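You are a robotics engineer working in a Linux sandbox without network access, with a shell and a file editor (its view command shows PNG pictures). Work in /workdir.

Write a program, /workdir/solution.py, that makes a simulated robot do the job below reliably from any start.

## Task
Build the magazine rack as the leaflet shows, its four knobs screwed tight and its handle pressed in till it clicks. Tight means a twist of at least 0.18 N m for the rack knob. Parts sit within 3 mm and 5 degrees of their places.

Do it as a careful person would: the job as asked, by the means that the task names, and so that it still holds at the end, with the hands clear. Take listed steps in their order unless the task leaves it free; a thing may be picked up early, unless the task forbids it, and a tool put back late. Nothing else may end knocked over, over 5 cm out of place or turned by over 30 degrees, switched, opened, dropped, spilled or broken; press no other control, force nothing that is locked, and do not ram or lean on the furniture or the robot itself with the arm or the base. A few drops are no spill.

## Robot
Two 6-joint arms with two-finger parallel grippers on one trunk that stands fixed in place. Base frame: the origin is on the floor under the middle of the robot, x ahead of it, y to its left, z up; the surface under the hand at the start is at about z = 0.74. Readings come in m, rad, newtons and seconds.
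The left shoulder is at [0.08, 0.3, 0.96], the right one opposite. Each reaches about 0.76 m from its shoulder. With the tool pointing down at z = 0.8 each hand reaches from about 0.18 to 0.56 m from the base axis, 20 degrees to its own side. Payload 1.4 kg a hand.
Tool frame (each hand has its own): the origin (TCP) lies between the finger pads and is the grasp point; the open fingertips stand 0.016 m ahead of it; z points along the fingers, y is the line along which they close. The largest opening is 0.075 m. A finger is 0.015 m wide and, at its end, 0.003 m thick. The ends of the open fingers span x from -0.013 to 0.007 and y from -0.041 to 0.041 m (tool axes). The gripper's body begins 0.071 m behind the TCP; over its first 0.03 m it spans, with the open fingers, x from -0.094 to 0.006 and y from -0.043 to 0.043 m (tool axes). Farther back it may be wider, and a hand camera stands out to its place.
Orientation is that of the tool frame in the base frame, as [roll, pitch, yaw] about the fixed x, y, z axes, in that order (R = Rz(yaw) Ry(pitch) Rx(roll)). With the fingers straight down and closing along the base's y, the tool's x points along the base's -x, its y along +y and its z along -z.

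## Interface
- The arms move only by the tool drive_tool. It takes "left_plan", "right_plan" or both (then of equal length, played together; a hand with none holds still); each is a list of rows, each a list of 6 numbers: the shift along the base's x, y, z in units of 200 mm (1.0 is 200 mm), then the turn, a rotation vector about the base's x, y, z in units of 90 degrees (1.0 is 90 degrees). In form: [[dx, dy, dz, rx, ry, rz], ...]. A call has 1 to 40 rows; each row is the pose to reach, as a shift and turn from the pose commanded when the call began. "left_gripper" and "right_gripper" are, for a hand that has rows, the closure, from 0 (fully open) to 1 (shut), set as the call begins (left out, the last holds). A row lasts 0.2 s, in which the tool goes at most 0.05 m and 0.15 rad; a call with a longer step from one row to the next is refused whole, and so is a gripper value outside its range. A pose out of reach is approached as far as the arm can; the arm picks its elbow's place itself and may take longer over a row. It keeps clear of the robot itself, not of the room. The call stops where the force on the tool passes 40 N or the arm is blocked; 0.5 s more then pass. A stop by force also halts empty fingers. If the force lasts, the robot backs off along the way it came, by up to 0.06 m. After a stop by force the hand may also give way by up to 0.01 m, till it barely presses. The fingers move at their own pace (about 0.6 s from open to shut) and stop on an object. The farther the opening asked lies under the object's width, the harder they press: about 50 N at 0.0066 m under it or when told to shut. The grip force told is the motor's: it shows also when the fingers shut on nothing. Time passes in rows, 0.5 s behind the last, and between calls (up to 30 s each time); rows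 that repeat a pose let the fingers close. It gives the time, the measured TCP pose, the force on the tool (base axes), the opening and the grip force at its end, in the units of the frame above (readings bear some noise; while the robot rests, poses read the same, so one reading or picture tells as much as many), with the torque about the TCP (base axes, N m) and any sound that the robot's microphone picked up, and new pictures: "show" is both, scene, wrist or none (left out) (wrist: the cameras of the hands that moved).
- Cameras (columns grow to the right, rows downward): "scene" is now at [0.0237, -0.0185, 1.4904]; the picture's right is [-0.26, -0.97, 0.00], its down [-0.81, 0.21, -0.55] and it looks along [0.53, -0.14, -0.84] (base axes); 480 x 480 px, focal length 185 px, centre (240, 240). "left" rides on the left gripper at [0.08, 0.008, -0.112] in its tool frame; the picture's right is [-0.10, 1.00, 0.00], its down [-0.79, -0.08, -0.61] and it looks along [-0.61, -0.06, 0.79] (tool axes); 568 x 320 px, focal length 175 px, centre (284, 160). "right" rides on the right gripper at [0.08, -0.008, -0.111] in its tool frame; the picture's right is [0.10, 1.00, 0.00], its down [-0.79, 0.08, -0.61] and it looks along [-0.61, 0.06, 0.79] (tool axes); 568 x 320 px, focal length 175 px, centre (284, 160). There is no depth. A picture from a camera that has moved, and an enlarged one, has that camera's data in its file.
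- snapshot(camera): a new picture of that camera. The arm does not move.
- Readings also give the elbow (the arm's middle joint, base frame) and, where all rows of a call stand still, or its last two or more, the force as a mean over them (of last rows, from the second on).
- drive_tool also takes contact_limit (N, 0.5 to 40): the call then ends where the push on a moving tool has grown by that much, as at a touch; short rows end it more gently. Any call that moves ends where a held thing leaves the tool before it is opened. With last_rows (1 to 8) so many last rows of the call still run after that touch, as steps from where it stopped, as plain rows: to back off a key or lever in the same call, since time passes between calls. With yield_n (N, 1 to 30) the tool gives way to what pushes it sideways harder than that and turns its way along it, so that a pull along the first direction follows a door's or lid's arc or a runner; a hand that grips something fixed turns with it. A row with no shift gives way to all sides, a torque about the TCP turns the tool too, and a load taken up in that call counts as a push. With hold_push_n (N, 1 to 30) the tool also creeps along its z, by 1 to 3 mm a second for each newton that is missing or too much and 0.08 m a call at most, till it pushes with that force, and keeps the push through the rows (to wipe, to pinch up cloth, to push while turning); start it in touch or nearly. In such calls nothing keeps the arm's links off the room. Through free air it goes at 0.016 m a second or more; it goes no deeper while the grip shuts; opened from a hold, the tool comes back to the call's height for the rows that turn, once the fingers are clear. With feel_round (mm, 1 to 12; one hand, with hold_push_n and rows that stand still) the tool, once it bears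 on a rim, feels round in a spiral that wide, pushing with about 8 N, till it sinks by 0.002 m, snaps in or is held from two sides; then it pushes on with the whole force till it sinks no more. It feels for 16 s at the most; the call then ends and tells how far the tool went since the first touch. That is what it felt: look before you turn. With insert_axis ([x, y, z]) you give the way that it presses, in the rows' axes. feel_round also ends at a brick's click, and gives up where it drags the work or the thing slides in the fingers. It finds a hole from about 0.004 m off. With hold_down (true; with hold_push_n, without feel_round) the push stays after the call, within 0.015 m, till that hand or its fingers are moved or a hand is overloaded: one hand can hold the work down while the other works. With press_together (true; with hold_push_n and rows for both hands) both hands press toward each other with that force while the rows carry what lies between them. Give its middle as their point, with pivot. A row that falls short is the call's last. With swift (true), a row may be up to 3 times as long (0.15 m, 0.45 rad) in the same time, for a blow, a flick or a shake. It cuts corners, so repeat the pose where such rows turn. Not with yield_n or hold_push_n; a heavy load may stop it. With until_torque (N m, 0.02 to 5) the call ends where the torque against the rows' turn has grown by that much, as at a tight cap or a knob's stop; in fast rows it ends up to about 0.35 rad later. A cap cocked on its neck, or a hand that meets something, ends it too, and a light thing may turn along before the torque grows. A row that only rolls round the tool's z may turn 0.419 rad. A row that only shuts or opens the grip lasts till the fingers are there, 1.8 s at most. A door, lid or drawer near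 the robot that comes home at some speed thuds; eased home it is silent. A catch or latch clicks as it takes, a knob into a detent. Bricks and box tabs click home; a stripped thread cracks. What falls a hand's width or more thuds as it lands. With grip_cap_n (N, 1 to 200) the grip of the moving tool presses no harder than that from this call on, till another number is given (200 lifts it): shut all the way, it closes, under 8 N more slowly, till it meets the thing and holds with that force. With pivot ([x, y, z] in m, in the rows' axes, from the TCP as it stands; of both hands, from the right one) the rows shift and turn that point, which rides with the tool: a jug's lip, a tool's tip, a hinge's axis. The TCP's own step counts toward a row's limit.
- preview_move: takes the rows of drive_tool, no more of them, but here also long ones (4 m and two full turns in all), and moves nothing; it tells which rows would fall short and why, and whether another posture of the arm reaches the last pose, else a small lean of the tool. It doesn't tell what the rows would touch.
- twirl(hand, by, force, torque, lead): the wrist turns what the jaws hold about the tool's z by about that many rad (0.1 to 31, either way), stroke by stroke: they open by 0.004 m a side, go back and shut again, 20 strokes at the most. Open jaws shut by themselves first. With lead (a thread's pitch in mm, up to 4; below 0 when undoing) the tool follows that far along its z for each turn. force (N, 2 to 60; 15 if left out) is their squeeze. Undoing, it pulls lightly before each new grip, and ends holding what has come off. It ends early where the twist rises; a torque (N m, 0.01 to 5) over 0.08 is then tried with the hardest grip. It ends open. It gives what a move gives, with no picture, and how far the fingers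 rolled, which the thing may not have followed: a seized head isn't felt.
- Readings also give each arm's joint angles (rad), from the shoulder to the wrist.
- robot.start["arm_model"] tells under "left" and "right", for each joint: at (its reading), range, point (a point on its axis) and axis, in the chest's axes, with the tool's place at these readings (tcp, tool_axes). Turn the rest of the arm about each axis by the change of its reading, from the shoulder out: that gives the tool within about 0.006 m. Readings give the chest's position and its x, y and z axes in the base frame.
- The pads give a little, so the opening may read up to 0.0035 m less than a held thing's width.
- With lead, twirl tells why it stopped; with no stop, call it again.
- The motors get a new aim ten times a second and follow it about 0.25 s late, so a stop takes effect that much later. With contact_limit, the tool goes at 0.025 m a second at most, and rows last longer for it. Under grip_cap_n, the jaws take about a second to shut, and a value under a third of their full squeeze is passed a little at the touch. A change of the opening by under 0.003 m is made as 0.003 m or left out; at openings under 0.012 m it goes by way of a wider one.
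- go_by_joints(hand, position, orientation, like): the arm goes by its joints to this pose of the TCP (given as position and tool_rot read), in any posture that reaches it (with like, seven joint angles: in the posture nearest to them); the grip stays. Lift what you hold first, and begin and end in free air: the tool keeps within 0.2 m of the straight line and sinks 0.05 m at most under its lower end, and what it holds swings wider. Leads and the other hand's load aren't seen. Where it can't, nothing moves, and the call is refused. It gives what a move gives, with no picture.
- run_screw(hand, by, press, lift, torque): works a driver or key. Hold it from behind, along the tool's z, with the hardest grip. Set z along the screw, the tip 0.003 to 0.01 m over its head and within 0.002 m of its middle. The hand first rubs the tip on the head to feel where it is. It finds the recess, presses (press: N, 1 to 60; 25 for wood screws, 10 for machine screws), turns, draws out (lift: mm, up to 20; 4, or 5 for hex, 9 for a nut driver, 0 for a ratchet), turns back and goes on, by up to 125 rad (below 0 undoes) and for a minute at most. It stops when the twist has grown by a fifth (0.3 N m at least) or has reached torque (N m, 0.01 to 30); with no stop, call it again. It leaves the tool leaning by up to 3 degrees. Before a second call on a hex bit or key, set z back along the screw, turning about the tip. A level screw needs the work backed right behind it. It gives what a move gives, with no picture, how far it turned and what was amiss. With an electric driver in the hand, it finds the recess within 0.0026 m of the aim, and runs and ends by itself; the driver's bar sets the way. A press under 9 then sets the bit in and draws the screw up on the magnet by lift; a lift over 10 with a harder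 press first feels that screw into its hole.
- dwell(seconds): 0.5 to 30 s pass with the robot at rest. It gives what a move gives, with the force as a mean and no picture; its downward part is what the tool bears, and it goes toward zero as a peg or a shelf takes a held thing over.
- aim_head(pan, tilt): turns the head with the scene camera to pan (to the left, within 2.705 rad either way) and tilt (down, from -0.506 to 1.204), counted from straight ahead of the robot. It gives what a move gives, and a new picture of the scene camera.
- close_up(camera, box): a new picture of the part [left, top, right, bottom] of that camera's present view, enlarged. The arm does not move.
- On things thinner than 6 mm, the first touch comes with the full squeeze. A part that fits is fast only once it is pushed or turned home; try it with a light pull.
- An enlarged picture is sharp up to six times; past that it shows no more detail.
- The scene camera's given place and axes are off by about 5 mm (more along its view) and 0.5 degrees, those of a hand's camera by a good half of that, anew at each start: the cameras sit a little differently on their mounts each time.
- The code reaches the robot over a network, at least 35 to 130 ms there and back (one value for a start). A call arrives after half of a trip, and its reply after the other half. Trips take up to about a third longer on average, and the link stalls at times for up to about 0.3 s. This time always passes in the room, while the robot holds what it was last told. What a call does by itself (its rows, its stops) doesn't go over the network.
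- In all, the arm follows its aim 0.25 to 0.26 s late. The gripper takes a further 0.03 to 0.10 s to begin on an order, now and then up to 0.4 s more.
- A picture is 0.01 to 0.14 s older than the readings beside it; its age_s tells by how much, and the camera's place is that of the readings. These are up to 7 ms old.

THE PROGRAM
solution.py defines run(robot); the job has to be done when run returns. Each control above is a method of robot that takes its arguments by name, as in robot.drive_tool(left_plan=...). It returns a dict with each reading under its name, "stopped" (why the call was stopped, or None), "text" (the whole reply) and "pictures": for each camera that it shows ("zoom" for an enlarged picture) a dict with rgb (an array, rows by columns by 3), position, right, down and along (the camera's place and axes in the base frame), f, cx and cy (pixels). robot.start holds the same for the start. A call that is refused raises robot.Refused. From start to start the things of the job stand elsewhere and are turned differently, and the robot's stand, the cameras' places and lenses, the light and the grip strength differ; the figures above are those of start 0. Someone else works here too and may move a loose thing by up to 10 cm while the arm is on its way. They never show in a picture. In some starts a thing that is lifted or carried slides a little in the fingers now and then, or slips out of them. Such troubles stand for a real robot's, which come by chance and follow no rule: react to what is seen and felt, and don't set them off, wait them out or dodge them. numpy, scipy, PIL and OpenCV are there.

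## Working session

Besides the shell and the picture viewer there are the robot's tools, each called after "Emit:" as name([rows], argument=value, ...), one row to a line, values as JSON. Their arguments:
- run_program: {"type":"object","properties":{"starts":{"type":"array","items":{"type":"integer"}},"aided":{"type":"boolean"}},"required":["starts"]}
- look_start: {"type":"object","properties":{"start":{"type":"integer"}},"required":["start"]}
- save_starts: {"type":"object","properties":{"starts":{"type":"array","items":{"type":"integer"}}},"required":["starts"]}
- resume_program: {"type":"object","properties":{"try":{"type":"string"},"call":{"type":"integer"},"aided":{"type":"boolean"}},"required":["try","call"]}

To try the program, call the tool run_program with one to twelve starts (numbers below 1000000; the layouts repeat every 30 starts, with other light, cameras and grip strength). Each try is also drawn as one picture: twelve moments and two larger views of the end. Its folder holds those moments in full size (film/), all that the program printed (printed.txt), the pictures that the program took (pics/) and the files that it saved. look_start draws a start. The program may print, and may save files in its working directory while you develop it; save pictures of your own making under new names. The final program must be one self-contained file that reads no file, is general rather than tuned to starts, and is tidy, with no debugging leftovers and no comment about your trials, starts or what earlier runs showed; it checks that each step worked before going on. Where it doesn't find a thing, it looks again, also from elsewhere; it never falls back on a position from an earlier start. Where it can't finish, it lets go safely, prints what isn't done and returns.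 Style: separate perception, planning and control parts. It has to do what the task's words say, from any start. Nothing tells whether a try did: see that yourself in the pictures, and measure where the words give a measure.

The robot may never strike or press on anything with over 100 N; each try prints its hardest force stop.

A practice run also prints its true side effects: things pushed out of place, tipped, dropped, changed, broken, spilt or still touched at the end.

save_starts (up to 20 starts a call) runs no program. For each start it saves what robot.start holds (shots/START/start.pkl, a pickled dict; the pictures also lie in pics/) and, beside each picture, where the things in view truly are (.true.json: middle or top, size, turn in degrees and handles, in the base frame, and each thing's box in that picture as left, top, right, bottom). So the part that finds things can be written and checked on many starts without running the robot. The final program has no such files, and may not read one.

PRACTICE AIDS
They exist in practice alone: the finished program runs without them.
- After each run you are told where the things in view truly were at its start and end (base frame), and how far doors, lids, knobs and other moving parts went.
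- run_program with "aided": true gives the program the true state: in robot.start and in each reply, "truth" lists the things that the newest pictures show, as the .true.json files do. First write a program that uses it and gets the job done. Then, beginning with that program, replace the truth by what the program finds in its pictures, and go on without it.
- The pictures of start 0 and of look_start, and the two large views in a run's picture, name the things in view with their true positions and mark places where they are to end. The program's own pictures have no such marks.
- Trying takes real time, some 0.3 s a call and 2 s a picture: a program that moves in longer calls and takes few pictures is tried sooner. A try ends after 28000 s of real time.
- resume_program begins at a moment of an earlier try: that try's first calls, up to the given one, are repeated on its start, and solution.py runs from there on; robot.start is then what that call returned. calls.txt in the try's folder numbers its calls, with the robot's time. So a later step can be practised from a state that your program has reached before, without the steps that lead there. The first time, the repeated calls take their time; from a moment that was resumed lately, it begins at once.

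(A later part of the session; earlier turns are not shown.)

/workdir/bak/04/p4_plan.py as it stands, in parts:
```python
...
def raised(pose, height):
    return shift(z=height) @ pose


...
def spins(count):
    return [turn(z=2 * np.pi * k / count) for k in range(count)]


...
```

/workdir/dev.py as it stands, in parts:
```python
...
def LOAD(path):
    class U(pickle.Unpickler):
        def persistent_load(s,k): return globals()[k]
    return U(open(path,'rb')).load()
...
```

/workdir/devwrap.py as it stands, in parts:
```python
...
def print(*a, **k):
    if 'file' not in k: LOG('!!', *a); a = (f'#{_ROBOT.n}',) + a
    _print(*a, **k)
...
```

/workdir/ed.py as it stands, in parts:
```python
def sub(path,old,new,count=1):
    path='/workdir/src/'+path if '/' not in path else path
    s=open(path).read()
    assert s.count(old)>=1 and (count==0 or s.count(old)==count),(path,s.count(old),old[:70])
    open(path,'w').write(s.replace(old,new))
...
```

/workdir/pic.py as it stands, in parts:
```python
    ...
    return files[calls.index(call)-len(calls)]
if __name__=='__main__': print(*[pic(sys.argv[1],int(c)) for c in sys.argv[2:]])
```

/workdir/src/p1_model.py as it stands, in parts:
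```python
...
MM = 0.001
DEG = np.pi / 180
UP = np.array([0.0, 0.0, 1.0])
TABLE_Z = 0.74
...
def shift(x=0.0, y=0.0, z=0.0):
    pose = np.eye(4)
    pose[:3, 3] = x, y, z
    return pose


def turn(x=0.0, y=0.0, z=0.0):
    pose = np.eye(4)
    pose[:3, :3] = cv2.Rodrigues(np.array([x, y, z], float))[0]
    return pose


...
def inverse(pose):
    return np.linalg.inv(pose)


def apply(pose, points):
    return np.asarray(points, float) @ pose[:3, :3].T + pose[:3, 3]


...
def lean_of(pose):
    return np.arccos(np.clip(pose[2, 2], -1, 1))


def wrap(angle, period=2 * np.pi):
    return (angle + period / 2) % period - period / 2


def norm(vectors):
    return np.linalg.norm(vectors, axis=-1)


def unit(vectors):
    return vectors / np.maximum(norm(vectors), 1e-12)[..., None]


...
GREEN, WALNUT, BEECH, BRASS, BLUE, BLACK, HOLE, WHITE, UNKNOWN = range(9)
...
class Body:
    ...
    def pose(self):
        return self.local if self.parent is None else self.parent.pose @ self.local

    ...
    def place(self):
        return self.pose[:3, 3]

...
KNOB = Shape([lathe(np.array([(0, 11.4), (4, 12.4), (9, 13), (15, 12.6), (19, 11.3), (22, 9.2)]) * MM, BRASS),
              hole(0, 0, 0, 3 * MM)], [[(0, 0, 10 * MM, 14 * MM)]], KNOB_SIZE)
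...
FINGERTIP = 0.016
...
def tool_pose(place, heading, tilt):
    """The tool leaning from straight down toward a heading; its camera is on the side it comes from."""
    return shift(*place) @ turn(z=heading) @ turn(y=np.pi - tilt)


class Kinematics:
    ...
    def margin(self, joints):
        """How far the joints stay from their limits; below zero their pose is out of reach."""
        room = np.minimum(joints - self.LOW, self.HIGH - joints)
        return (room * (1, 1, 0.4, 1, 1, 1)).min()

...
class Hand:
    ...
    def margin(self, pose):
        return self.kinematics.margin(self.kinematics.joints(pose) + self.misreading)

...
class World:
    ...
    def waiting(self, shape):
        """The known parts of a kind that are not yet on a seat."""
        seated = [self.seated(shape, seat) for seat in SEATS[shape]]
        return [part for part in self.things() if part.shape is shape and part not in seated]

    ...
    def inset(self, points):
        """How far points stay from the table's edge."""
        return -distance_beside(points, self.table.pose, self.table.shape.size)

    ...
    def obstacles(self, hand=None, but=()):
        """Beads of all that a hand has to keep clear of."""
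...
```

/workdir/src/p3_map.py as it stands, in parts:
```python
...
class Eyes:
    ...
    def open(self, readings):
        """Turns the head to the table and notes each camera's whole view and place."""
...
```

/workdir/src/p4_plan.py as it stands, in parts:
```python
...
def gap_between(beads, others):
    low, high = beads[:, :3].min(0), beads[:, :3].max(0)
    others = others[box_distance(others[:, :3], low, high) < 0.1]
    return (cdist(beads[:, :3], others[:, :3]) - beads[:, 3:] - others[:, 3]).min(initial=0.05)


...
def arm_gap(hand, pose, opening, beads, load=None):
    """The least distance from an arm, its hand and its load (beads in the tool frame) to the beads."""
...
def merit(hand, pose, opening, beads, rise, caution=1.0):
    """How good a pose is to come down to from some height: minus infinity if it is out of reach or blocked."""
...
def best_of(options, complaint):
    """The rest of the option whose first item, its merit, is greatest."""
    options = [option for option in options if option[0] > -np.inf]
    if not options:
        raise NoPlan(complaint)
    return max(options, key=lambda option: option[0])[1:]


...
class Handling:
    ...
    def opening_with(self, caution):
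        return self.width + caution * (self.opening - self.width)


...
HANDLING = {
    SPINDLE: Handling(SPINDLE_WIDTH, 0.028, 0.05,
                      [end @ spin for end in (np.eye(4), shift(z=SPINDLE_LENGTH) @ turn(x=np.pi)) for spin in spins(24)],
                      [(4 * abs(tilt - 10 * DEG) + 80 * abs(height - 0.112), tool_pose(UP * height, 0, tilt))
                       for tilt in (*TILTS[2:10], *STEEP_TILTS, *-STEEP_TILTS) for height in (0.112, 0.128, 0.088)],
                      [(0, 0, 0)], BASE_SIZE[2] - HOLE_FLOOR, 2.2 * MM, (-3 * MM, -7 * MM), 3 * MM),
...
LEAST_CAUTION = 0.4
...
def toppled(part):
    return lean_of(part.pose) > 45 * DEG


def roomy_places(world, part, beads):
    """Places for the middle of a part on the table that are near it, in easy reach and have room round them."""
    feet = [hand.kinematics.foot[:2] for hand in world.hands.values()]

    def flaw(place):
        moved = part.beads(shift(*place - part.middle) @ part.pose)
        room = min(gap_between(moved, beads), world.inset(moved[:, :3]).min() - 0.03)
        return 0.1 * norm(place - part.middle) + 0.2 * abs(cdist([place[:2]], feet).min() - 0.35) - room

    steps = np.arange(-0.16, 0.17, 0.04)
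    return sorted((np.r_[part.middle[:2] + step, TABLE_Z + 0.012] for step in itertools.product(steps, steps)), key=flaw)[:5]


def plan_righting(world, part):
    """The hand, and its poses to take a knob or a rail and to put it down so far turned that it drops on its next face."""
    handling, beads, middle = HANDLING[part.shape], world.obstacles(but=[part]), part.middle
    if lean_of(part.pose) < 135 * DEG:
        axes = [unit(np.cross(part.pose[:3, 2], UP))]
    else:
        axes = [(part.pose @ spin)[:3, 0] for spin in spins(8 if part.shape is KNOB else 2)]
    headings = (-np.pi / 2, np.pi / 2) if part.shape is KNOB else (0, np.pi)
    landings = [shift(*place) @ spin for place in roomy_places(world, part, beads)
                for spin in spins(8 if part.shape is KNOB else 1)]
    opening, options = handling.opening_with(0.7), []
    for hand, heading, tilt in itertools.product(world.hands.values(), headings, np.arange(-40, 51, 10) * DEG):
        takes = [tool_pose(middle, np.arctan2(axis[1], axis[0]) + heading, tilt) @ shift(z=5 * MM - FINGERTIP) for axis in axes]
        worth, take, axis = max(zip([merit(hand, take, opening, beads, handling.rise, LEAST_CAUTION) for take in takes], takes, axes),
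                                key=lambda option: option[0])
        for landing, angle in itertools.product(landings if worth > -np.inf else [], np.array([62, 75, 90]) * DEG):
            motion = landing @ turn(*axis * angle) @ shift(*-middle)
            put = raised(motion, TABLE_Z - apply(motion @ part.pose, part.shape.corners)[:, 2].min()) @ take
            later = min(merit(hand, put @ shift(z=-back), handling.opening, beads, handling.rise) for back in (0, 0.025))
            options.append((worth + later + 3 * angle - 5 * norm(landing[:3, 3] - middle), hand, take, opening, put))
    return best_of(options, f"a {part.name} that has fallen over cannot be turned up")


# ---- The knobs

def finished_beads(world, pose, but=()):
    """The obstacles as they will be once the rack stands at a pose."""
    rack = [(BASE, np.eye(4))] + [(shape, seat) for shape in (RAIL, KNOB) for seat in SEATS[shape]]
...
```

```bash
cd /workdir && cat dev.py; cat src/p2_fit.py; ls runs/023_start68/*.pkl runs/023_start79/*.pkl runs/023_start61/*.pkl runs/023_start71/*.pkl
```

```text
import glob, pickle, sys, time, os
import numpy as np
np.set_printoptions(suppress=True,precision=4,linewidth=170)
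for _f in sorted(glob.glob('/workdir/src/p*.py')): exec(compile(open(_f).read(),_f,'exec'))
def overlay(fit,scale=2):
    ims=[]
    for v in fit.views:
        im=cv2.resize(v.rgb.clip(0,255).astype(np.uint8),None,fx=scale,fy=scale,interpolation=cv2.INTER_CUBIC)
        for o in fit.outlines:
            if o.view is v:
                for p,m in zip(v.project(o.points())[0],o.matched):
                    cv2.circle(im,tuple(int(x) for x in (((p+.5)*scale-.5)*16).round()),16,(0,255,255) if m else (255,0,0),-1,cv2.LINE_AA,4)
        ims.append(im)
    return ims
def show(ims,out='pics/m1.png',cols=2,scale=1.):
    from mont import mont; from PIL import Image
    mont([Image.fromarray(i) for i in ims],out,cols,scale)
def tw(x): return np.r_[x[:3]*1000,np.degrees(x[3:])].round(2)
import json
_ROBOT=None
def LOAD(path):
    class U(pickle.Unpickler):
        def persistent_load(s,k): return globals()[k]
    return U(open(path,'rb')).load()
def PIC(f):
    j=json.load(open(f[:-4]+'.json')); j['rgb']=cv2.imread(f)[...,::-1]; return j
# =============================================================================
# PERCEPTION
# =============================================================================

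# Colours as log(R/G), log(B/G) and log(G), less those of the table top, scaled by their usual spread.
COLOUR_SCALE = np.array([1 / 0.05, 1 / 0.08, 1 / 0.4], np.float32)
COLOURS = COLOUR_SCALE * np.array([
    (0.00, 0.00, 0.0),  # GREEN
    (0.42, -0.02, -0.4),  # WALNUT
    (0.31, -0.12, 0.3),  # BEECH
    (0.31, -0.55, -0.1),  # BRASS
    (0.04, 0.22, -0.15),  # BLUE
    (0.15, 0.17, -0.6),  # BLACK
    (0.53, -0.12, -1.7),  # HOLE
    (0.15, 0.17, 0.5),  # WHITE
    (0.15, 0.17, 0.0),  # UNKNOWN
], np.float32)


def colour_features(rgb):
    logs = np.log(rgb + np.float32(6))
    return np.stack([logs[..., 0] - logs[..., 1], logs[..., 2] - logs[..., 1], logs[..., 1]], -1) * COLOUR_SCALE


def table_colour(rgb, usual=None):
    """The commonest green of a picture, or the usual one if it has hardly any."""
    features = colour_features(rgb[::4, ::4]).reshape(-1, 3)
    if usual is not None and (norm(features[:, :2] - usual[:2]) < 1.2).mean() < 0.05:
        return usual
    red, blue = (features[:, :2] / COLOUR_SCALE[:2]).T
    greenness = np.minimum(-red, -blue)
    greens = features[greenness >= min(0.65 * np.percentile(greenness, 97), greenness.max())]
    return np.median(greens, 0)


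def pick(image, pixels):
    """The image at an array (n, m, 2) of fractional pixels."""
    return cv2.remap(image, pixels.astype(np.float32), None, cv2.INTER_LINEAR, borderMode=cv2.BORDER_REPLICATE)


def camera_pose(picture):
    """Where the robot believes the camera of a picture to be."""
    u, _, vt = np.linalg.svd(np.array([picture["right"], picture["down"], picture["along"]]).T)
    pose = shift(*picture["position"])
    pose[:3, :3] = u @ vt
    return pose


class View:
    """A picture and the camera frame that took it."""

    def __init__(self, picture, camera, usual_balance=None):
        self.camera = camera
        self.rgb = cv2.GaussianBlur(np.asarray(picture["rgb"], np.float32), (0, 0), 0.7)
        self.reading, self.focal = camera_pose(picture), picture["f"]
        self.centre = np.array([picture["cx"], picture["cy"]]) - 0.5
        self.size = np.array(self.rgb.shape[1::-1])
        self.balance = table_colour(self.rgb, usual_balance)

    def features(self, rgb):
        return colour_features(rgb) - self.balance

    def project(self, points):
        """Pixels and depths of points in the base frame."""
        local = apply(inverse(self.camera.pose), points)
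        return local[..., :2] / np.maximum(local[..., 2:], 1e-3) * self.focal + self.centre, local[..., 2]

    def rays(self, pixels):
        """Base frame directions of unit depth through pixels."""
        return np.c_[(pixels - self.centre) / self.focal, np.ones(len(pixels))] @ self.camera.pose[:3, :3].T

    def shows(self, pixels, border=4):
        return ((pixels > border) & (pixels < self.size - 1 - border)).all(-1)

    def flow(self, points):
        """Pixels moved for each metre that points move: (n, 2, 3)."""
        pixels, depth = self.project(points)
        axes = self.camera.pose[:3, :3].T
        return (self.focal * axes[:2] - (pixels - self.centre)[:, :, None] * axes[2]) / depth[:, None, None]

    def cast(self, pixels, bodies):
        """The depth and material that the model puts at each pixel."""
        depth, material = np.full(len(pixels), np.inf), np.full(len(pixels), UNKNOWN)
        rays = np.c_[(pixels - self.centre) / self.focal, np.ones(len(pixels))]
        for body in bodies:
            seen_from = inverse(body.pose) @ self.camera.pose
            eye, axes = seen_from[:3, 3], seen_from[:3, :3]
            for solid in body.shape.solids:
                corners = (solid.corners - eye) @ axes
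                flat = corners[:, :2] / np.maximum(corners[:, 2:], 1e-6)
                near = np.flatnonzero(((rays[:, :2] >= flat.min(0)) & (rays[:, :2] <= flat.max(0))).all(1)
                                      | (corners[:, 2].min() < 0 < corners[:, 2].max()))
                if len(near):
                    hit = solid.depths(eye, rays[near] @ axes.T)
                    first = hit < depth[near]
                    depth[near[first]], material[near[first]] = hit[first], solid.material
        return depth, material


class Outline:
    """Points along the edges that some bodies should show in a view, with the colour step across each."""

    SPACING = 5.0

    def __init__(self, view, bodies, scenery):
        self.view, self.bodies = view, bodies
        rows = [np.zeros((0, 8))]
        for number, body in enumerate(bodies):
            pose = body.pose
            eye = apply(inverse(pose), view.camera.place)
            for solid in body.shape.solids:
                local, steps = solid.outline(eye)
                inward = unit(solid.middle - local) * 1e-4
                (pixels, ahead, inside), depth = view.project(apply(pose, [local, local + steps, local + inward]))
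                length = norm(ahead - pixels) * (view.shows(pixels) & (depth[0] > 0.03))
                spacing = np.clip(length.sum() / 24, self.SPACING / 2.5, 2 * self.SPACING)
                chosen = np.diff(np.r_[0, np.cumsum(length) // spacing]) > 0
                normal = unit(ahead - pixels)[:, ::-1] * (1, -1)
                normal *= np.sign(((pixels - inside) * normal).sum(1))[:, None]
                rows.append(np.c_[local, normal, depth[0], np.tile((number, solid.material), (len(local), 1))][chosen])
        rows = np.vstack(rows)
        self.local, self.normal, self.owner = rows[:, :3], rows[:, 3:5], rows[:, 6].astype(int)
        depth, own = rows[:, 5], rows[:, 7].astype(int)
        pixels = view.project(self.points())[0]
        found, material = view.cast(np.vstack([pixels - self.normal, pixels + 2.5 * self.normal]), scenery)
        (inner_depth, outer_depth), (inner, outer) = np.split(found, 2), np.split(material, 2)
        slack = 3 * MM + 8 * depth / view.focal
        keep = (inner == own) & (outer != own) & (np.minimum(inner_depth, outer_depth) > depth - slack)
        self.local, self.normal, self.owner = self.local[keep], self.normal[keep], self.owner[keep]
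        self.inner, self.outer = own[keep], outer[keep]
        self.errors = np.full(len(self.owner), np.inf)

    @property
    def matched(self):
        return self.errors < 1.5

    def points(self):
        points = np.zeros_like(self.local)
        for number, body in enumerate(self.bodies):
            points[self.owner == number] = apply(body.pose, self.local[self.owner == number])
        return points

    def motion(self, freedoms):
        """Pixels of the points, and their motion (n, 2, k) for each free parameter."""
        points = self.points()
        flow, columns = self.view.flow(points), []
        for frame, spread in freedoms.items():
            sign = np.array([int(body.rides_on(frame)) - self.view.camera.rides_on(frame) for body in self.bodies])
            axes = frame.pose[:3, :3]
            twist = np.concatenate([flow @ axes, np.cross((points - frame.place)[:, None], flow) @ axes], 2)
            columns.append(twist @ spread * sign[self.owner, None, None])
        return self.view.project(points)[0], np.concatenate(columns, 2)

    def contrast(self, inside, outside, chosen=slice(None)):
        """Colour steps (trials, n, 3) as a share of the expected ones; before an unknown ground any step counts."""
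        own = COLOURS[self.inner[chosen]]
        step = own - COLOURS[self.outer[chosen]]
        known = np.einsum("tnc,nc->tn", inside - outside, step / (step ** 2).sum(1, keepdims=True))
        return np.where(self.outer[chosen] == UNKNOWN, (norm(outside - own) - norm(inside - own)) / 3, known)

    def agreement(self, features, pixels, reach, chosen):
        """How well each trial set of pixels (trials, n, 2) lies on the expected edges."""
        offset = self.normal[chosen] * reach
        shares = self.contrast(pick(features, pixels - offset), pick(features, pixels + offset), chosen)
        return np.clip(shares, -0.3, 0.8).sum(1)

    def search(self, pixels, reach):
        """The distance along each normal to the picture's edge, and whether there is one."""
        ticks = np.arange(-2 * np.ceil(reach) - 7, 2 * np.ceil(reach) + 8) / 2
        rgb = pick(self.view.rgb, pixels[:, None] + self.normal[:, None] * ticks[:, None])
        features = self.view.features(rgb).transpose(1, 0, 2)
        hue_error = norm(features[:-8, :, :2] - COLOURS[self.inner, :2])
        plausible = hue_error < np.where(np.isin(self.inner, (BRASS, HOLE)), 7.0, 3.5)
        score = (self.contrast(features[:-8], features[8:]) * plausible).T
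        ticks, rows = ticks[4:-4], np.arange(len(pixels))
        slope = norm(rgb[:, 2:-6] - rgb[:, 6:-2])
        best = (np.minimum(score, 1.2) * np.sqrt(slope) * np.exp(-0.3 * (ticks / reach) ** 2)).argmax(1)
        peak = (slope * (abs(np.arange(len(ticks)) - best[:, None]) <= 2)).argmax(1).clip(1, len(ticks) - 2)
        before, at, after = (slope[rows, peak + k] for k in (-1, 0, 1))
        offset = ticks[peak] + 0.25 * np.clip((before - after) / np.minimum(before - 2 * at + after, -1e-6), -2, 2)
        return offset, (score[rows, best] > 0.3) & (at > 3) & (abs(offset) <= reach)


def freedom(shifts=0.0, turns=0.0):
    """How far a frame may be off, as standard deviations along and about its own axes."""
    spread = np.diag(np.r_[np.broadcast_to(shifts, 3), np.broadcast_to(turns, 3)])
    return spread[:, spread.any(0)]


def carried_over(spread, pose):
    """The spread of a frame, as that of another which has the given pose in it."""
    axes = pose[:3, :3].T
    return np.vstack([axes @ (spread[:3] + np.cross(spread[3:].T, pose[:3, 3]).T), axes @ spread[3:]])


def sliding(body, shifts, turns):
    """The freedom of a body to slide and spin on a level surface."""
    return carried_over(freedom((shifts, shifts, 0), (0, 0, turns)), shift(*-body.place) @ body.pose)


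class Fit:
    """Moves the free frames, each within its spread, till the outlines of the bodies lie on the pictures' edges."""

    EDGE_NOISE = 1.0

    def __init__(self, views, bodies, scenery, freedoms):
        self.views, self.bodies, self.scenery, self.freedoms = views, bodies, scenery, freedoms
        self.origins = {frame: frame.local for frame in freedoms}
        ends = np.cumsum([spread.shape[1] for spread in freedoms.values()])
        self.slots = {frame: slice(end - freedoms[frame].shape[1], end) for frame, end in zip(freedoms, ends)}
        self.values, self.covariance = np.zeros(ends[-1]), np.eye(ends[-1])
        self.random = np.random.default_rng(0)
        self._trace()
        for frame in freedoms:
            self._seek(frame)
        for reaches in ((5, 4), (3, 2.5, 2, 2)):
            self._trace()
            for reach in reaches:
                self._refine(reach)

    def _trace(self):
        outlines = [Outline(view, self.bodies, self.scenery) for view in self.views]
        self.outlines = [outline for outline in outlines if len(outline.owner)]

    def _set(self, values):
        self.values = values
        for frame, spread in self.freedoms.items():
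            frame.local = self.origins[frame] @ from_twist(spread @ values[self.slots[frame]])

    def _seek(self, frame):
        """Random search for one frame, from blurred pictures to sharp ones."""
        later = list(self.freedoms)[list(self.freedoms).index(frame) + 1:]
        parts = []
        for outline in self.outlines:
            pixels, motion = outline.motion({frame: self.freedoms[frame]})
            chosen = np.flatnonzero(motion.any((1, 2)))
            if len(chosen) > 5 and not any(outline.view.camera.rides_on(other) for other in later):
                chosen = chosen[::len(chosen) // 200 + 1]
                parts.append((outline, chosen, pixels[chosen], motion[chosen], outline.view.features(outline.view.rgb)))
        count = self.freedoms[frame].shape[1]
        mean, scatter = np.zeros(count), 1.3 * np.eye(count)
        for _ in range(9 if parts else 0):
            trials = mean + self.random.normal(size=(400, count)) @ scatter.T
            scores, widest = -0.5 * (trials ** 2).sum(1), 0
            for outline, chosen, pixels, motion, features in parts:
                spread = np.sqrt(((motion @ scatter) ** 2).sum((1, 2)).mean() / 2)
                blur, widest = np.clip(0.4 * spread, 1, 8), max(widest, spread)
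                moved = pixels + (motion @ trials.T).transpose(2, 0, 1)
                scores += outline.agreement(cv2.GaussianBlur(features, (0, 0), blur), moved, 1 + blur, chosen)
            best = trials[np.argsort(-scores)[:30]]
            mean = best[:15].mean(0)
            scatter = np.linalg.cholesky((best - mean).T @ (best - mean) / len(best) + 0.05 * scatter @ scatter.T)
            if widest < 2.5:
                break
        values = self.values.copy()
        values[self.slots[frame]] = mean
        self._set(values)

    def _refine(self, reach):
        """One robust least squares step toward the edges within reach."""
        slopes, offsets = [np.zeros((0, len(self.values)))], [np.zeros(0)]
        for outline in self.outlines:
            pixels, motion = outline.motion(self.freedoms)
            offset, found = outline.search(pixels, reach)
            outline.errors = np.where(found, abs(offset), np.inf)
            slopes.append(np.einsum("nc,nck->nk", outline.normal, motion)[found])
            offsets.append(offset[found])
        slopes, offsets, step = np.vstack(slopes), np.concatenate(offsets), np.zeros(len(self.values))
        for scale in (reach, reach / 2, reach / 3, reach / 4):
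            weighted = slopes.T / (1 + ((offsets - slopes @ step) / scale) ** 2) / self.EDGE_NOISE ** 2
            self.covariance = np.linalg.inv(weighted @ slopes + np.eye(len(step)))
            step = self.covariance @ (weighted @ offsets - self.values)
        self._set(self.values + step)

    def undo(self):
        self._set(np.zeros_like(self.values))

    def result(self, frame):
        """The twist by which a frame was moved, and its covariance."""
        spread, slot = self.freedoms[frame], self.slots[frame]
        return spread @ self.values[slot], spread @ self.covariance[slot, slot] @ spread.T

    def counts(self, bodies=None, view=None):
        """How many outline points were found in the pictures, and how many were expected."""
        numbers = [k for k, body in enumerate(self.bodies) if bodies is None or body in bodies]
        marks = [o.matched[np.isin(o.owner, numbers)] for o in self.outlines if view in (None, o.view)]
        return sum(int(m.sum()) for m in marks), sum(len(m) for m in marks)

    def share(self, bodies=None, view=None):
        found, expected = self.counts(bodies, view)
        return found / max(expected, 12)

    def firmness(self, body):
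        """The share of a body's outline that was found, counting the edges across whichever of its axes fares worst."""
        found, expected = np.full(3, 1.0), np.full(3, 2.0)
        for outline in self.outlines:
            normals = unit(np.einsum("nc,nck->nk", outline.normal, outline.view.flow(outline.points())))
            across = (normals @ body.pose[:3, :3]) ** 2 * (outline.owner == self.bodies.index(body))[:, None]
            found, expected = found + across[outline.matched].sum(0), expected + across.sum(0)
        return (found / expected).min()

    def confirms(self, body, share):
        return self.share([b for b in self.bodies if b.rides_on(body)]) >= share and self.firmness(body) >= 0.6 * share

    def score(self):
        """For comparing fits to the same pictures: each outline point counts for or against, by how well it lies."""
        return sum((np.exp(-outline.errors ** 2 / 2) - 0.4).sum() for outline in self.outlines)

    def misses(self, bodies):
        """Whether some bodies ought to show and do not."""
        found, expected = self.counts(bodies)
        return found < 0.25 * expected - 3


runs/023_start61/state_123.pkl
runs/023_start61/state_139.pkl
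runs/023_start61/state_178.pkl
runs/023_start61/state_198.pkl
runs/023_start61/state_215.pkl
runs/023_start61/state_250.pkl
runs/023_start61/state_282.pkl
runs/023_start68/state_108.pkl
runs/023_start68/state_136.pkl
runs/023_start68/state_168.pkl
runs/023_start71/state_126.pkl
runs/023_start71/state_144.pkl
runs/023_start71/state_191.pkl
runs/023_start71/state_226.pkl
runs/023_start71/state_261.pkl
runs/023_start79/state_117.pkl
runs/023_start79/state_157.pkl
runs/023_start79/state_190.pkl
runs/023_start79/state_224.pkl
runs/023_start79/state_60.pkl
runs/023_start79/state_78.pkl
runs/023_start79/state_99.pkl
```

```bash
cd /workdir && cat > exp/a10.py <<'E'
from dev import *
import dev
for f in ['68/state_108','79/state_157','61/state_139','61/state_215','71/state_144','61/state_282']:
    b=LOAD(f'runs/023_start{f}.pkl'); w=b.world
    part=[k for k in w.waiting(KNOB) if toppled(k)][0]
    beads=w.obstacles(but=[part]); middle=part.middle
    d=norm(beads[:,:3]-middle)-beads[:,3]
    print(f, middle, part.pose[:3,2], 'nearest',d.min().round(3), beads[d.argmin()])
    axis=unit(np.cross(part.pose[:3, 2], UP)); opening=HANDLING[KNOB].opening_with(.7)
    for hand in w.hands.values():
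        for heading in (-np.pi/2,np.pi/2):
            row=[]
            for tilt in np.arange(-40,51,10)*DEG:
                t=tool_pose(middle, np.arctan2(axis[1], axis[0]) + heading, tilt) @ shift(z=5 * MM - FINGERTIP)
                row.append(f'{hand.margin(t):.2f}/{arm_gap(hand,t,opening,beads)*1000:.0f}')
            print('  ',hand.side,round(wrap(np.arctan2(axis[1], axis[0]) + heading)/DEG),*row)
E
./py exp/a10.py
```

```text
68/state_108 [ 0.4813 -0.1509  0.7548] [ 0.9903 -0.139   0.0001] nearest 0.027 [ 0.5175 -0.1621  0.7523  0.011 ]
   left 172 -0.40/9 -0.37/13 -0.36/16 -0.37/18 -0.40/19 -0.44/16 -0.50/1 -0.56/1 -0.64/-1 -0.73/-13
   left -8 -0.33/-9 -0.20/-3 -0.08/1 -0.04/0 -0.04/-1 -0.04/-0 -0.04/3 -0.04/5 0.17/18 0.30/6
   right 172 -0.63/9 -0.61/13 -0.62/16 -0.64/18 -0.67/19 -0.71/16 -0.76/1 -0.82/1 -0.88/-1 -0.94/-14
   right -8 -0.33/-23 -0.21/-7 -0.09/1 0.14/0 0.32/-1 0.45/-0 0.53/3 0.45/5 0.38/18 0.32/6
79/state_157 [ 0.4052 -0.1437  0.7543] [-0.9427  0.3336  0.0001] nearest 0.013 [ 0.408  -0.12    0.7523  0.011 ]
   left -19 -0.35/-9 -0.22/-13 -0.10/-11 -0.04/-22 -0.04/-19 -0.04/-19 0.12/-20 0.30/-19 0.41/-19 0.49/-15
   left 161 -0.52/-13 -0.49/-10 -0.49/-10 -0.50/-13 -0.53/-20 -0.57/-20 -0.62/-19 -0.67/-31 -0.74/-28 -0.82/-15
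   right -19 -0.32/-9 0.12/-9 0.35/-10 0.45/-14 0.53/-10 0.48/-19 0.41/-20 0.36/-19 0.31/-19 0.26/-15
   right 161 -0.00/-13 -0.02/-10 -0.05/-10 -0.10/-13 -0.16/-20 -0.24/-20 -0.32/-19 -0.40/-19 -0.50/-15 -0.60/-9
61/state_139 [ 0.3869 -0.0141  0.7533] [0.8693 0.4942 0.0001] nearest 0.032 [ 0.4301 -0.0122  0.7523  0.011 ]
   left -150 0.46/6 0.47/9 0.41/12 0.35/12 0.29/11 0.21/10 0.13/10 0.03/9 -0.08/7 -0.22/-15
   left 30 -0.14/-11 0.13/-4 0.24/-2 0.31/2 0.37/6 0.41/9 0.44/10 0.46/13 0.47/13 0.47/5
   right -150 -0.90/6 -0.88/9 -0.88/12 -0.89/12 -0.91/11 -0.93/10 -0.95/10 -0.97/9 -1.00/7 -1.03/-15
   right 30 -0.39/-11 -0.27/-4 -0.14/-2 0.16/2 0.34/6 0.46/9 0.51/10 0.42/13 0.34/13 0.28/5
61/state_215 [0.3688 0.1755 0.7533] [0.7663 0.6424 0.0004] nearest 0.057 [0.4303 0.1473 0.7523 0.011 ]
   left -140 0.31/12 0.31/30 0.28/28 0.20/7 0.11/-11 0.02/-11 -0.09/-1 -0.20/-10 -0.33/-14 -0.47/-21
   left 40 0.32/-26 0.47/-23 0.53/-20 0.49/-20 0.44/-2 0.39/6 0.36/13 0.33/14 0.31/25 0.30/5
   right -140 -0.82/12 -0.80/30 -0.79/28 -0.79/7 -0.81/-11 -0.83/-11 -0.86/-1 -0.89/-10 -0.93/-14 -0.96/-21
   right 40 -0.40/-23 -0.27/-23 -0.13/-20 -0.05/-20 -0.05/-2 -0.05/13 0.13/13 0.32/14 0.44/25 0.53/5
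71/state_144 [ 0.4356 -0.1471  0.7542] [ 0.9953  0.0965 -0.    ] nearest 0.079 [ 0.5251 -0.1477  0.7523  0.011 ]
   left -174 -0.03/13 -0.03/26 -0.04/31 -0.07/9 -0.11/-3 -0.16/-3 -0.23/2 -0.31/7 -0.41/-7 -0.53/-15
   left 6 -0.28/-22 -0.16/-22 -0.06/-22 -0.05/-21 -0.05/-6 -0.05/10 -0.05/27 -0.05/33 0.18/31 0.27/6
   right -174 -0.64/13 -0.63/26 -0.63/31 -0.65/9 -0.67/-3 -0.70/-3 -0.73/2 -0.77/-2 -0.81/-7 -0.85/-15
   right 6 -0.44/-29 -0.32/-22 -0.01/-22 0.31/-21 0.43/-6 0.54/10 0.45/27 0.36/33 0.29/31 0.23/6
61/state_282 [0.5611 0.0082 0.7752] [ 0.      0.0003 -1.    ] nearest 0.013 [0.5661 0.0022 0.7523 0.011 ]
   left -90 -0.26/-36 -0.15/-31 -0.06/-8 -0.04/6 -0.04/7 -0.04/-4 -0.04/-23 -0.04/-16 0.14/-17 0.23/-17
   left 90 0.14/-36 0.13/-36 0.09/-20 -0.04/6 -0.04/7 -0.04/6 -0.09/-15 -0.19/-24 -0.31/-15 -0.44/-17
   right -90 0.14/-36 0.14/-31 0.03/-8 -0.05/6 -0.05/7 -0.05/-4 -0.09/-23 -0.19/-16 -0.32/-17 -0.45/-17
   right 90 -0.27/-36 -0.16/-36 -0.06/-20 -0.05/6 -0.05/7 -0.05/6 -0.05/-15 -0.05/-24 0.10/-15 0.21/-17
```

```bash
cd /workdir && cat v.py; grep -n -B3 -A30 "attempt 17.3" runs/023_start63/log.txt | cut -c1-200 | head -20; ls runs/023_start63/fits | grep -E "^11[0-9]" | tr '\n' ' '
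```

```text
"""v.py RUN N [scale] [panels]: restack a fit picture into pics/m.png"""
import cv2,sys,numpy as np
ims=[]
for n in sys.argv[2].split(','):
    a=cv2.imread(f'runs/{sys.argv[1]}/fits/{n}.jpg'); W=a.shape[1]; ns=next(k for k in range(5) if (W-720*k)%852==0)
    ps=[cv2.resize(a[:,720*k:720*k+720],(480,480),interpolation=cv2.INTER_AREA) for k in range(ns)]+[a[:480,x:x+852] for x in range(720*ns,W,852)]
    if len(sys.argv)>4: ps=[ps[int(c)] for c in sys.argv[4] if int(c)<len(ps)]
    ims.append(np.hstack(ps))
W=max(i.shape[1] for i in ims); a=np.vstack([cv2.copyMakeBorder(i,0,0,0,W-i.shape[1],0) for i in ims]); s=float(sys.argv[3]) if len(sys.argv)>3 else .7
cv2.imwrite('pics/m.png',cv2.resize(a,None,fx=s,fy=s,interpolation=cv2.INTER_AREA))
127-#107 147s   R 6r [-23.8 136.5  -5.5  -1.8 -13.9  20.5] p[ 634.2   58.2 1024.1] F[-1.7 -0.5  1.6] T[-0.02, 0.1, -0.03] w74.9 g0  
128-   fits/108 0.1s [(178, 243)] right hand[ 0.2  1.9 -0.2 -0.1 -0.2  0.3](0, 0)
129-   fits/113 0.2s [(22, 24), (11, 19), (18, 21)] site[ 0.2 -0.8  2.4  0.   0.   0.1](51, 64)
130:   attempt 17.3 [545.2 183.8 754.4] [ 0. -0.  1.] True
131-   fits/113b 0.2s [(23, 24), (11, 19), (18, 21)] site[  0.1  -0.8 -17.6   0.    0.    0. ](52, 64)
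132-   attempt 17.5 [545.2 183.9 754.4] [ 0. -0.  1.] True
133-   fits/113bb 0.2s [(22, 23), (11, 19), (17, 21)] site[  0.1  -0.8 -37.5   0.    0.   -0.4](50, 63)
134-   attempt 16.6 [545.2 183.9 754.5] [-0. -0.  1.] True
135-   fits/113bbb 0.1s [(23, 24), (19, 21), (19, 21)] site[-0.2 -0.1  0.4  0.  -0.  -7.1](61, 66) left hand[-0.3  0.3  0.6  0.   0.   0. ](0, 0) right hand[-0.4 -0.2  0.   0.   0.   0. ](0, 0)
136-   attempt 22.9 [545.1 184.  754.8] [ 0. -0.  1.] True
137-   fits/113bbbb 0.1s [(27, 35), (28, 42), (19, 41)] site[-0.1 -0.6 -2.1  0.  -0.  -2.5](74, 118) left hand[-0.6 -0.1 -0.1  0.   0.   0. ](0, 0) right hand[-0.9  0.  -0.1  0.   0.   0. ](0, 0)
138-   attempt 14.3 [544.6 183.9 752.3] [-0.  0. -1.] True
139-   fits/113bbbbb 0.1s [(16, 24), (15, 42), (17, 22)] site[-0.  -0.2 -0.7  0.  -0.  11.9](48, 88) left hand[0.3 0.2 0.5 0.  0.  0. ](0, 0) right hand[-1.3 -0.7  0.1  0.   0.   0. ](0, 0)
140-   attempt 4.0 [545.  183.9 753.8] [ 0.2 -1.  -0. ] True
141-   fits/113bbbbbb 0.1s [(14, 26), (11, 38), (20, 21)] site[-0.3  0.2  0.3  0.   0.  -5.9](45, 85) left hand[0.1 0.8 1.  0.  0.  0. ](0, 0) right hand[-1.1 -1.5  0.4  0.   0.   0. ](0, 0)
142-   attempt 6.0 [545.4 184.2 754.8] [ 0.4 -0.9 -0. ] True
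143-   fits/113bbbbbbb 0.1s [(15, 34), (13, 36), (15, 22)] site[ -0.3   0.3  -0.1   0.    0.  -13.4](43, 92) left hand[0.2 0.3 0.4 0.  0.  0. ](0, 0) right hand[-0.8 -1.6  0.6  0.   0.   0. ](0, 0)
144-   attempt -0.1 [545.4 184.2 754.3] [ 0.7 -0.7 -0. ] False
145-   fits/113bbbbbbbb 0.1s [(23, 34), (7, 21), (10, 20)] site[-0.3  0.1 -0.   0.   0.  18.8](40, 75) left hand[ 0.1 -0.2  0.1  0.   0.   0. ](0, 0) right hand[-0.2  1.2 -1.   0.   0.   0. ](0, 0)
146-   attempt 6.7 [545.3 184.2 754.4] [0.9 0.3 0. ] True
113.jpg 113b.jpg 113bb.jpg 113bbb.jpg 113bbbb.jpg 113bbbbb.jpg 113bbbbbb.jpg 113bbbbbbb.jpg 113bbbbbbbb.jpg 113bbbbbbbbb.jpg 113bbbbbbbbbb.jpg 113bbbbbbbbbbb.jpg 113bbbbbbbbbbbb.jpg 113bbbbbbbbbbbbb.jpg 113bbbbbbbbbbbbbb.jpg 113bbbbbbbbbbbbbbb.jpg 113bbbbbbbbbbbbbbbb.jpg 
```

```bash
cd /workdir && ./py v.py 023_start63 113bbb,113bbbb 0.7
```

```text
(no output)
```

View /workdir/pics/m.png

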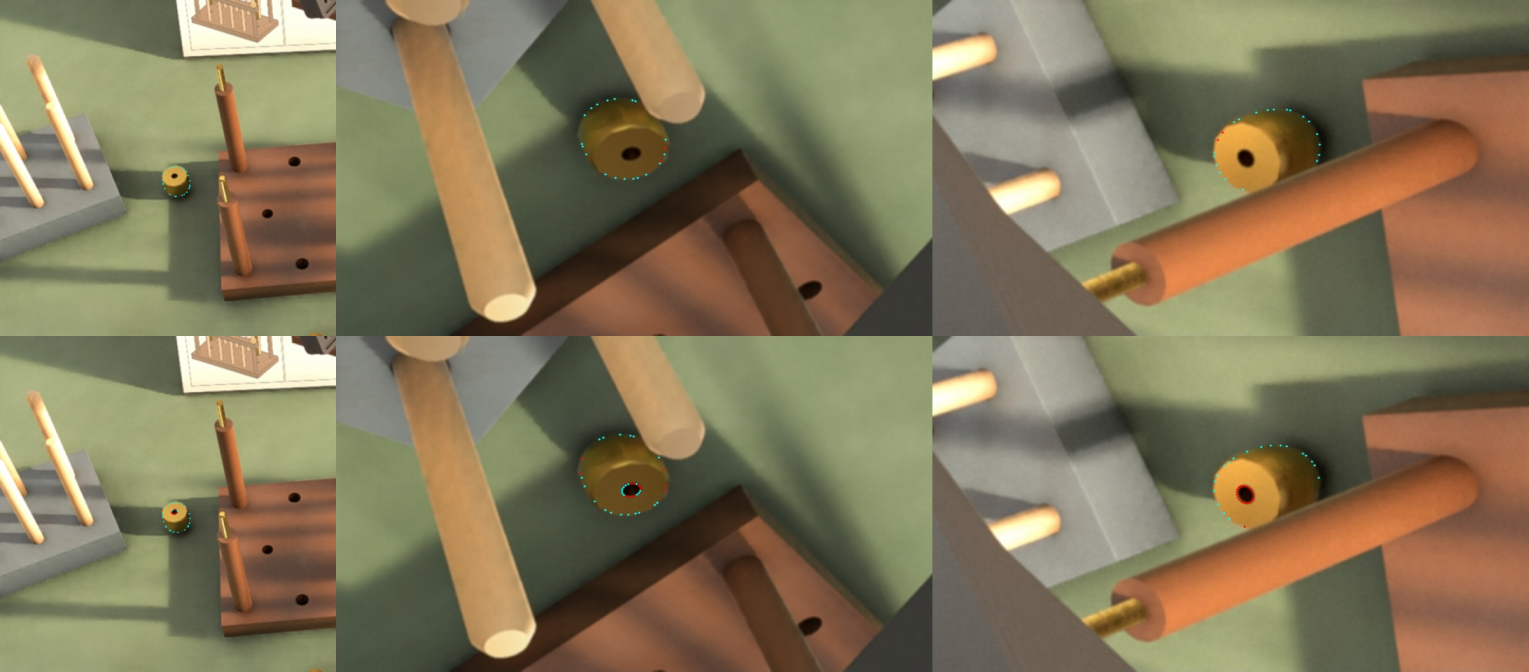

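```bash
cd /workdir && mkdir -p bak/05 && cp src/*.py bak/05/ && cat ed.py && cat > /tmp/e.py <<'E'
from ed import *
sub('src/p2_fit.py',"np.where(np.isin(self.inner, (BRASS, HOLE)), 7.0, 3.5)","np.select([self.inner == HOLE, self.inner == BRASS], [11.0, 7.0], 3.5)")
s=open('src/p4_plan.py').read()
a=s.index('def roomy_places'); b=s.index('# ---- The knobs')
s=s[:a]+'''def roomy_places(world, part, beads):
    """Some places for the middle of a part on the table that are near it, in easy reach and have room round them."""
    feet = [hand.kinematics.foot[:2] for hand in world.hands.values()]
    tall = beads[beads[:, 2] > TABLE_Z + 0.05, :2]

    def flaw(place):
        moved = part.beads(shift(*place - part.middle) @ part.pose)
        room = min(gap_between(moved, beads), world.inset(moved[:, :3]).min() - 0.03)
        room += 0.2 * min(norm(tall - place[:2]).min(), 0.16)
        return 0.05 * norm(place - part.middle) + 0.2 * abs(cdist([place[:2]], feet).min() - 0.3) - room

    steps = np.arange(-0.3, 0.31, 0.05)
    return sorted((np.r_[part.middle[:2] + step, TABLE_Z + 0.012] for step in itertools.product(steps, steps)), key=flaw)[:8]


def plan_righting(world, part):
    """The hand, and its poses to take a knob or a rail and to put it down so far turned that it drops on its next face.

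    Where there is no room for that, the part is only laid down elsewhere, with its top toward the arm.
    """
    handling, beads, middle = HANDLING[part.shape], world.obstacles(but=[part]), part.middle
    if lean_of(part.pose) < 135 * DEG:
        axes = [unit(np.cross(part.pose[:3, 2], UP))]
    else:
        axes = [(part.pose @ spin)[:3, 0] for spin in spins(8 if part.shape is KNOB else 2)]
    headings = (-np.pi / 2, np.pi / 2) if part.shape is KNOB else (0, np.pi)
    landings = [shift(*place) @ spin for place in roomy_places(world, part, beads)
                for spin in spins(8 if part.shape is KNOB else 1)]
    opening, options = handling.opening_with(0.7), []
    for hand, heading, tilt in itertools.product(world.hands.values(), headings, np.arange(-40, 51, 10) * DEG):
        takes = [tool_pose(middle, np.arctan2(axis[1], axis[0]) + heading, tilt) @ shift(z=5 * MM - FINGERTIP) for axis in axes]
        merits = [merit(hand, take, opening, beads, handling.rise, LEAST_CAUTION) for take in takes]
        worth, take, axis = max(zip(merits, takes, axes), key=lambda option: option[0])
        for landing, angle in itertools.product(landings if worth > -np.inf else [], np.array([0, 62, 75, 90]) * DEG):
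            motion = landing @ turn(*axis * angle) @ shift(*-middle)
            put = raised(motion, TABLE_Z - apply(motion @ part.pose, part.shape.corners)[:, 2].min()) @ take
            later = min(merit(hand, put @ shift(z=-back), handling.opening, beads, handling.rise) for back in (0, 0.025))
            later += 3 * (motion @ part.pose)[:3, 2] @ unit(hand.kinematics.foot - landing[:3, 3])
            options.append((worth + later + 10 * angle - 5 * norm(landing[:3, 3] - middle), hand, take, opening, put))
    return best_of(options, f"a {part.name} that has fallen over cannot be turned up")


'''+s[b:]
open('src/p4_plan.py','w').write(s)
E
cp /tmp/e.py exp/e.py && ./py exp/e.py && cat > exp/a10.py <<'E'
from dev import *
def sim(w,part,quiet=False):
    for k in range(5):
        if not toppled(part): return k
        t=time.time()
        try: hand,take,op,put=plan_righting(w,part)
        except NoPlan: return -1-k
        p=put@inverse(take)@part.pose; mid=apply(p,UP*part.shape.size[2]/2); z=p[:3,2]
        l=lean_of(p); want=round(l/(np.pi/2))*np.pi/2
        ax=unit(np.cross(UP,z)); R=turn(*ax*(want-l))@shift(*-p[:3,3])@p
        part.put(shift(mid[0],mid[1],TABLE_Z+.0125)@R@shift(z=-part.shape.size[2]/2))
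        if not quiet: print('   ',hand.side,'lean',round(l/DEG),'at',mid.round(3),'top',part.pose[:3,2].round(2),'tilts',round(np.arccos(-take[2,2])/DEG),round(np.arccos(-put[2,2])/DEG),round(time.time()-t,1),'s')
    return 9
if __name__=='__main__':
  for f in ['68/state_108','79/state_157','61/state_139','61/state_215','71/state_144','61/state_178']:
    b=LOAD(f'runs/023_start{f}.pkl'); w=b.world
    part=[k for k in w.waiting(KNOB) if toppled(k)][0]
    print(f,part.middle,part.pose[:3,2]); print('  ->',sim(w,part))
E
./py exp/a10.py; nproc; ls runs | grep 021; grep -h "checkpoint" runs/021_start16/log.txt | head -20
```

```text
def sub(path,old,new,count=1):
    path='/workdir/src/'+path if '/' not in path else path
    s=open(path).read()
    assert s.count(old)>=1 and (count==0 or s.count(old)==count),(path,s.count(old),old[:70])
    open(path,'w').write(s.replace(old,new))
def between(path,a,b,new):
    path='/workdir/src/'+path if '/' not in path else path
    s=open(path).read(); assert s.count(a)==1,(s.count(a),a); i=s.index(a); j=s.index(b,i+len(a)) if b else len(s)
    open(path,'w').write(s[:i]+new+s[j:])
68/state_108 [ 0.4813 -0.1509  0.7548] [ 0.9903 -0.139   0.0001]
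    right lean 90 at [ 0.431 -0.101  0.753] top [ 0.6 -0.8  0. ] tilts 40 40 1.2 s
    right lean 90 at [ 0.431 -0.101  0.753] top [-0.8 -0.6  0. ] tilts 0 0 3.1 s
    right lean 15 at [ 0.431 -0.201  0.754] top [0. 0. 1.] tilts 40 35 2.4 s
  -> 3
79/state_157 [ 0.4052 -0.1437  0.7543] [-0.9427  0.3336  0.0001]
  -> -1
61/state_139 [ 0.3869 -0.0141  0.7533] [0.8693 0.4942 0.0001]
    left lean 28 at [0.337 0.086 0.755] top [ 0. -0.  1.] tilts 20 42 7.9 s
  -> 1
61/state_215 [0.3688 0.1755 0.7533] [0.7663 0.6424 0.0004]
    left lean 90 at [0.369 0.075 0.753] top [0.09 1.   0.  ] tilts 20 20 3.5 s
    left lean 15 at [0.369 0.075 0.754] top [0. 0. 1.] tilts 30 45 3.3 s
  -> 2
71/state_144 [ 0.4356 -0.1471  0.7542] [ 0.9953  0.0965 -0.    ]
    right lean 90 at [ 0.436 -0.147  0.753] top [-0.1  1.  -0. ] tilts 20 20 1.1 s
    right lean 15 at [ 0.436 -0.147  0.754] top [0. 0. 1.] tilts 30 45 5.0 s
  -> 2
61/state_178 [0.4072 0.1774 0.7516] [-0.     -0.0009 -1.    ]
    left lean 90 at [0.357 0.177 0.753] top [ 0.02  1.   -0.  ] tilts 50 40 4.9 s
    left lean 90 at [0.357 0.027 0.753] top [-0.69  0.72 -0.  ] tilts 10 10 2.9 s
    left lean 15 at [0.357 0.027 0.754] top [-0. -0.  1.] tilts 40 35 7.5 s
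  -> 3
2
021_start16
021_start17
021_start18
021_start19
021_start30
021_start31
021_start32
021_start33
021_start34
021_start37
021_start45
021_start6
== checkpoint clear the view call 4 t=8
== checkpoint find the parts call 29 t=39
== checkpoint place the base call 79 t=123
== checkpoint set a spindle call 113 t=157
== checkpoint set a spindle call 145 t=185
== checkpoint set a spindle call 176 t=212
== checkpoint set a spindle call 207 t=236
== checkpoint set a spindle call 238 t=264
== checkpoint set a spindle call 269 t=292
== checkpoint set a spindle call 301 t=322
== checkpoint set a spindle call 333 t=350
== checkpoint set a rail call 371 t=393
== checkpoint set a rail call 404 t=424
== checkpoint screw a knob tight call 532 t=656
== checkpoint screw a knob tight call 629 t=820
== checkpoint screw a knob tight call 735 t=1014
```

```bash
cd /workdir && cat > exp/a11.py <<'E'
from dev import *
sys.path.insert(0,'exp'); from a10 import sim
import re
rng=np.random.default_rng(0)
for d in sorted(glob.glob('runs/021_*'))[int(sys.argv[1])::2]:
    n=re.findall(r'checkpoint set a rail call (\d+)',open(d+'/log.txt').read())[-1]
    out=[]
    for k in range(4):
        b=LOAD(f'{d}/state_{n}.pkl'); w=b.world; part=w.knobs[k]
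        beads=w.obstacles(but=[part])
        while True:
            xy=part.place[:2]+rng.uniform(-.05,.05,2); c=np.r_[xy,TABLE_Z+.0125]
            if gap_between(np.array([[*c,.014]]),beads)>0 and w.inset(c)>.01: break
        yaw=rng.uniform(-np.pi,np.pi)
        part.put(shift(*c)@turn(z=yaw)@turn(y=np.pi/2)@shift(z=-.011))
        r=sim(w,part,True); out.append(f'{r}' if r>0 else f'{r}@{xy.round(2)}{yaw/DEG:.0f} gap {gap_between(np.array([[*c,.014]]),beads)*1000:.0f}')
    print(d,out,flush=True)
E
(./py exp/a11.py 0 & ./py exp/a11.py 1; wait)
```

```text
runs/021_start17 ['-1@[0.56 0.17]-165 gap 38', '1', '2', '1']
runs/021_start16 ['-1@[0.4  0.18]-165 gap 1', '1', '1', '1']
runs/021_start19 ['2', '1', '1', '1']
runs/021_start18 ['1', '1', '2', '1']
runs/021_start31 ['1', '-1@[ 0.41 -0.41]54 gap 8', '1', '1']
runs/021_start33 ['1', '1', '2', '1']
runs/021_start30 ['2', '2', '1', '1']
runs/021_start32 ['-1@[ 0.39 -0.36]26 gap 18', '1', '1', '1']
runs/021_start37 ['1', '1', '1', '1']
runs/021_start6 ['2', '1', '1', '2']
runs/021_start34 ['1', '1', '1', '1']
runs/021_start45 ['1', '1', '1', '1']
```

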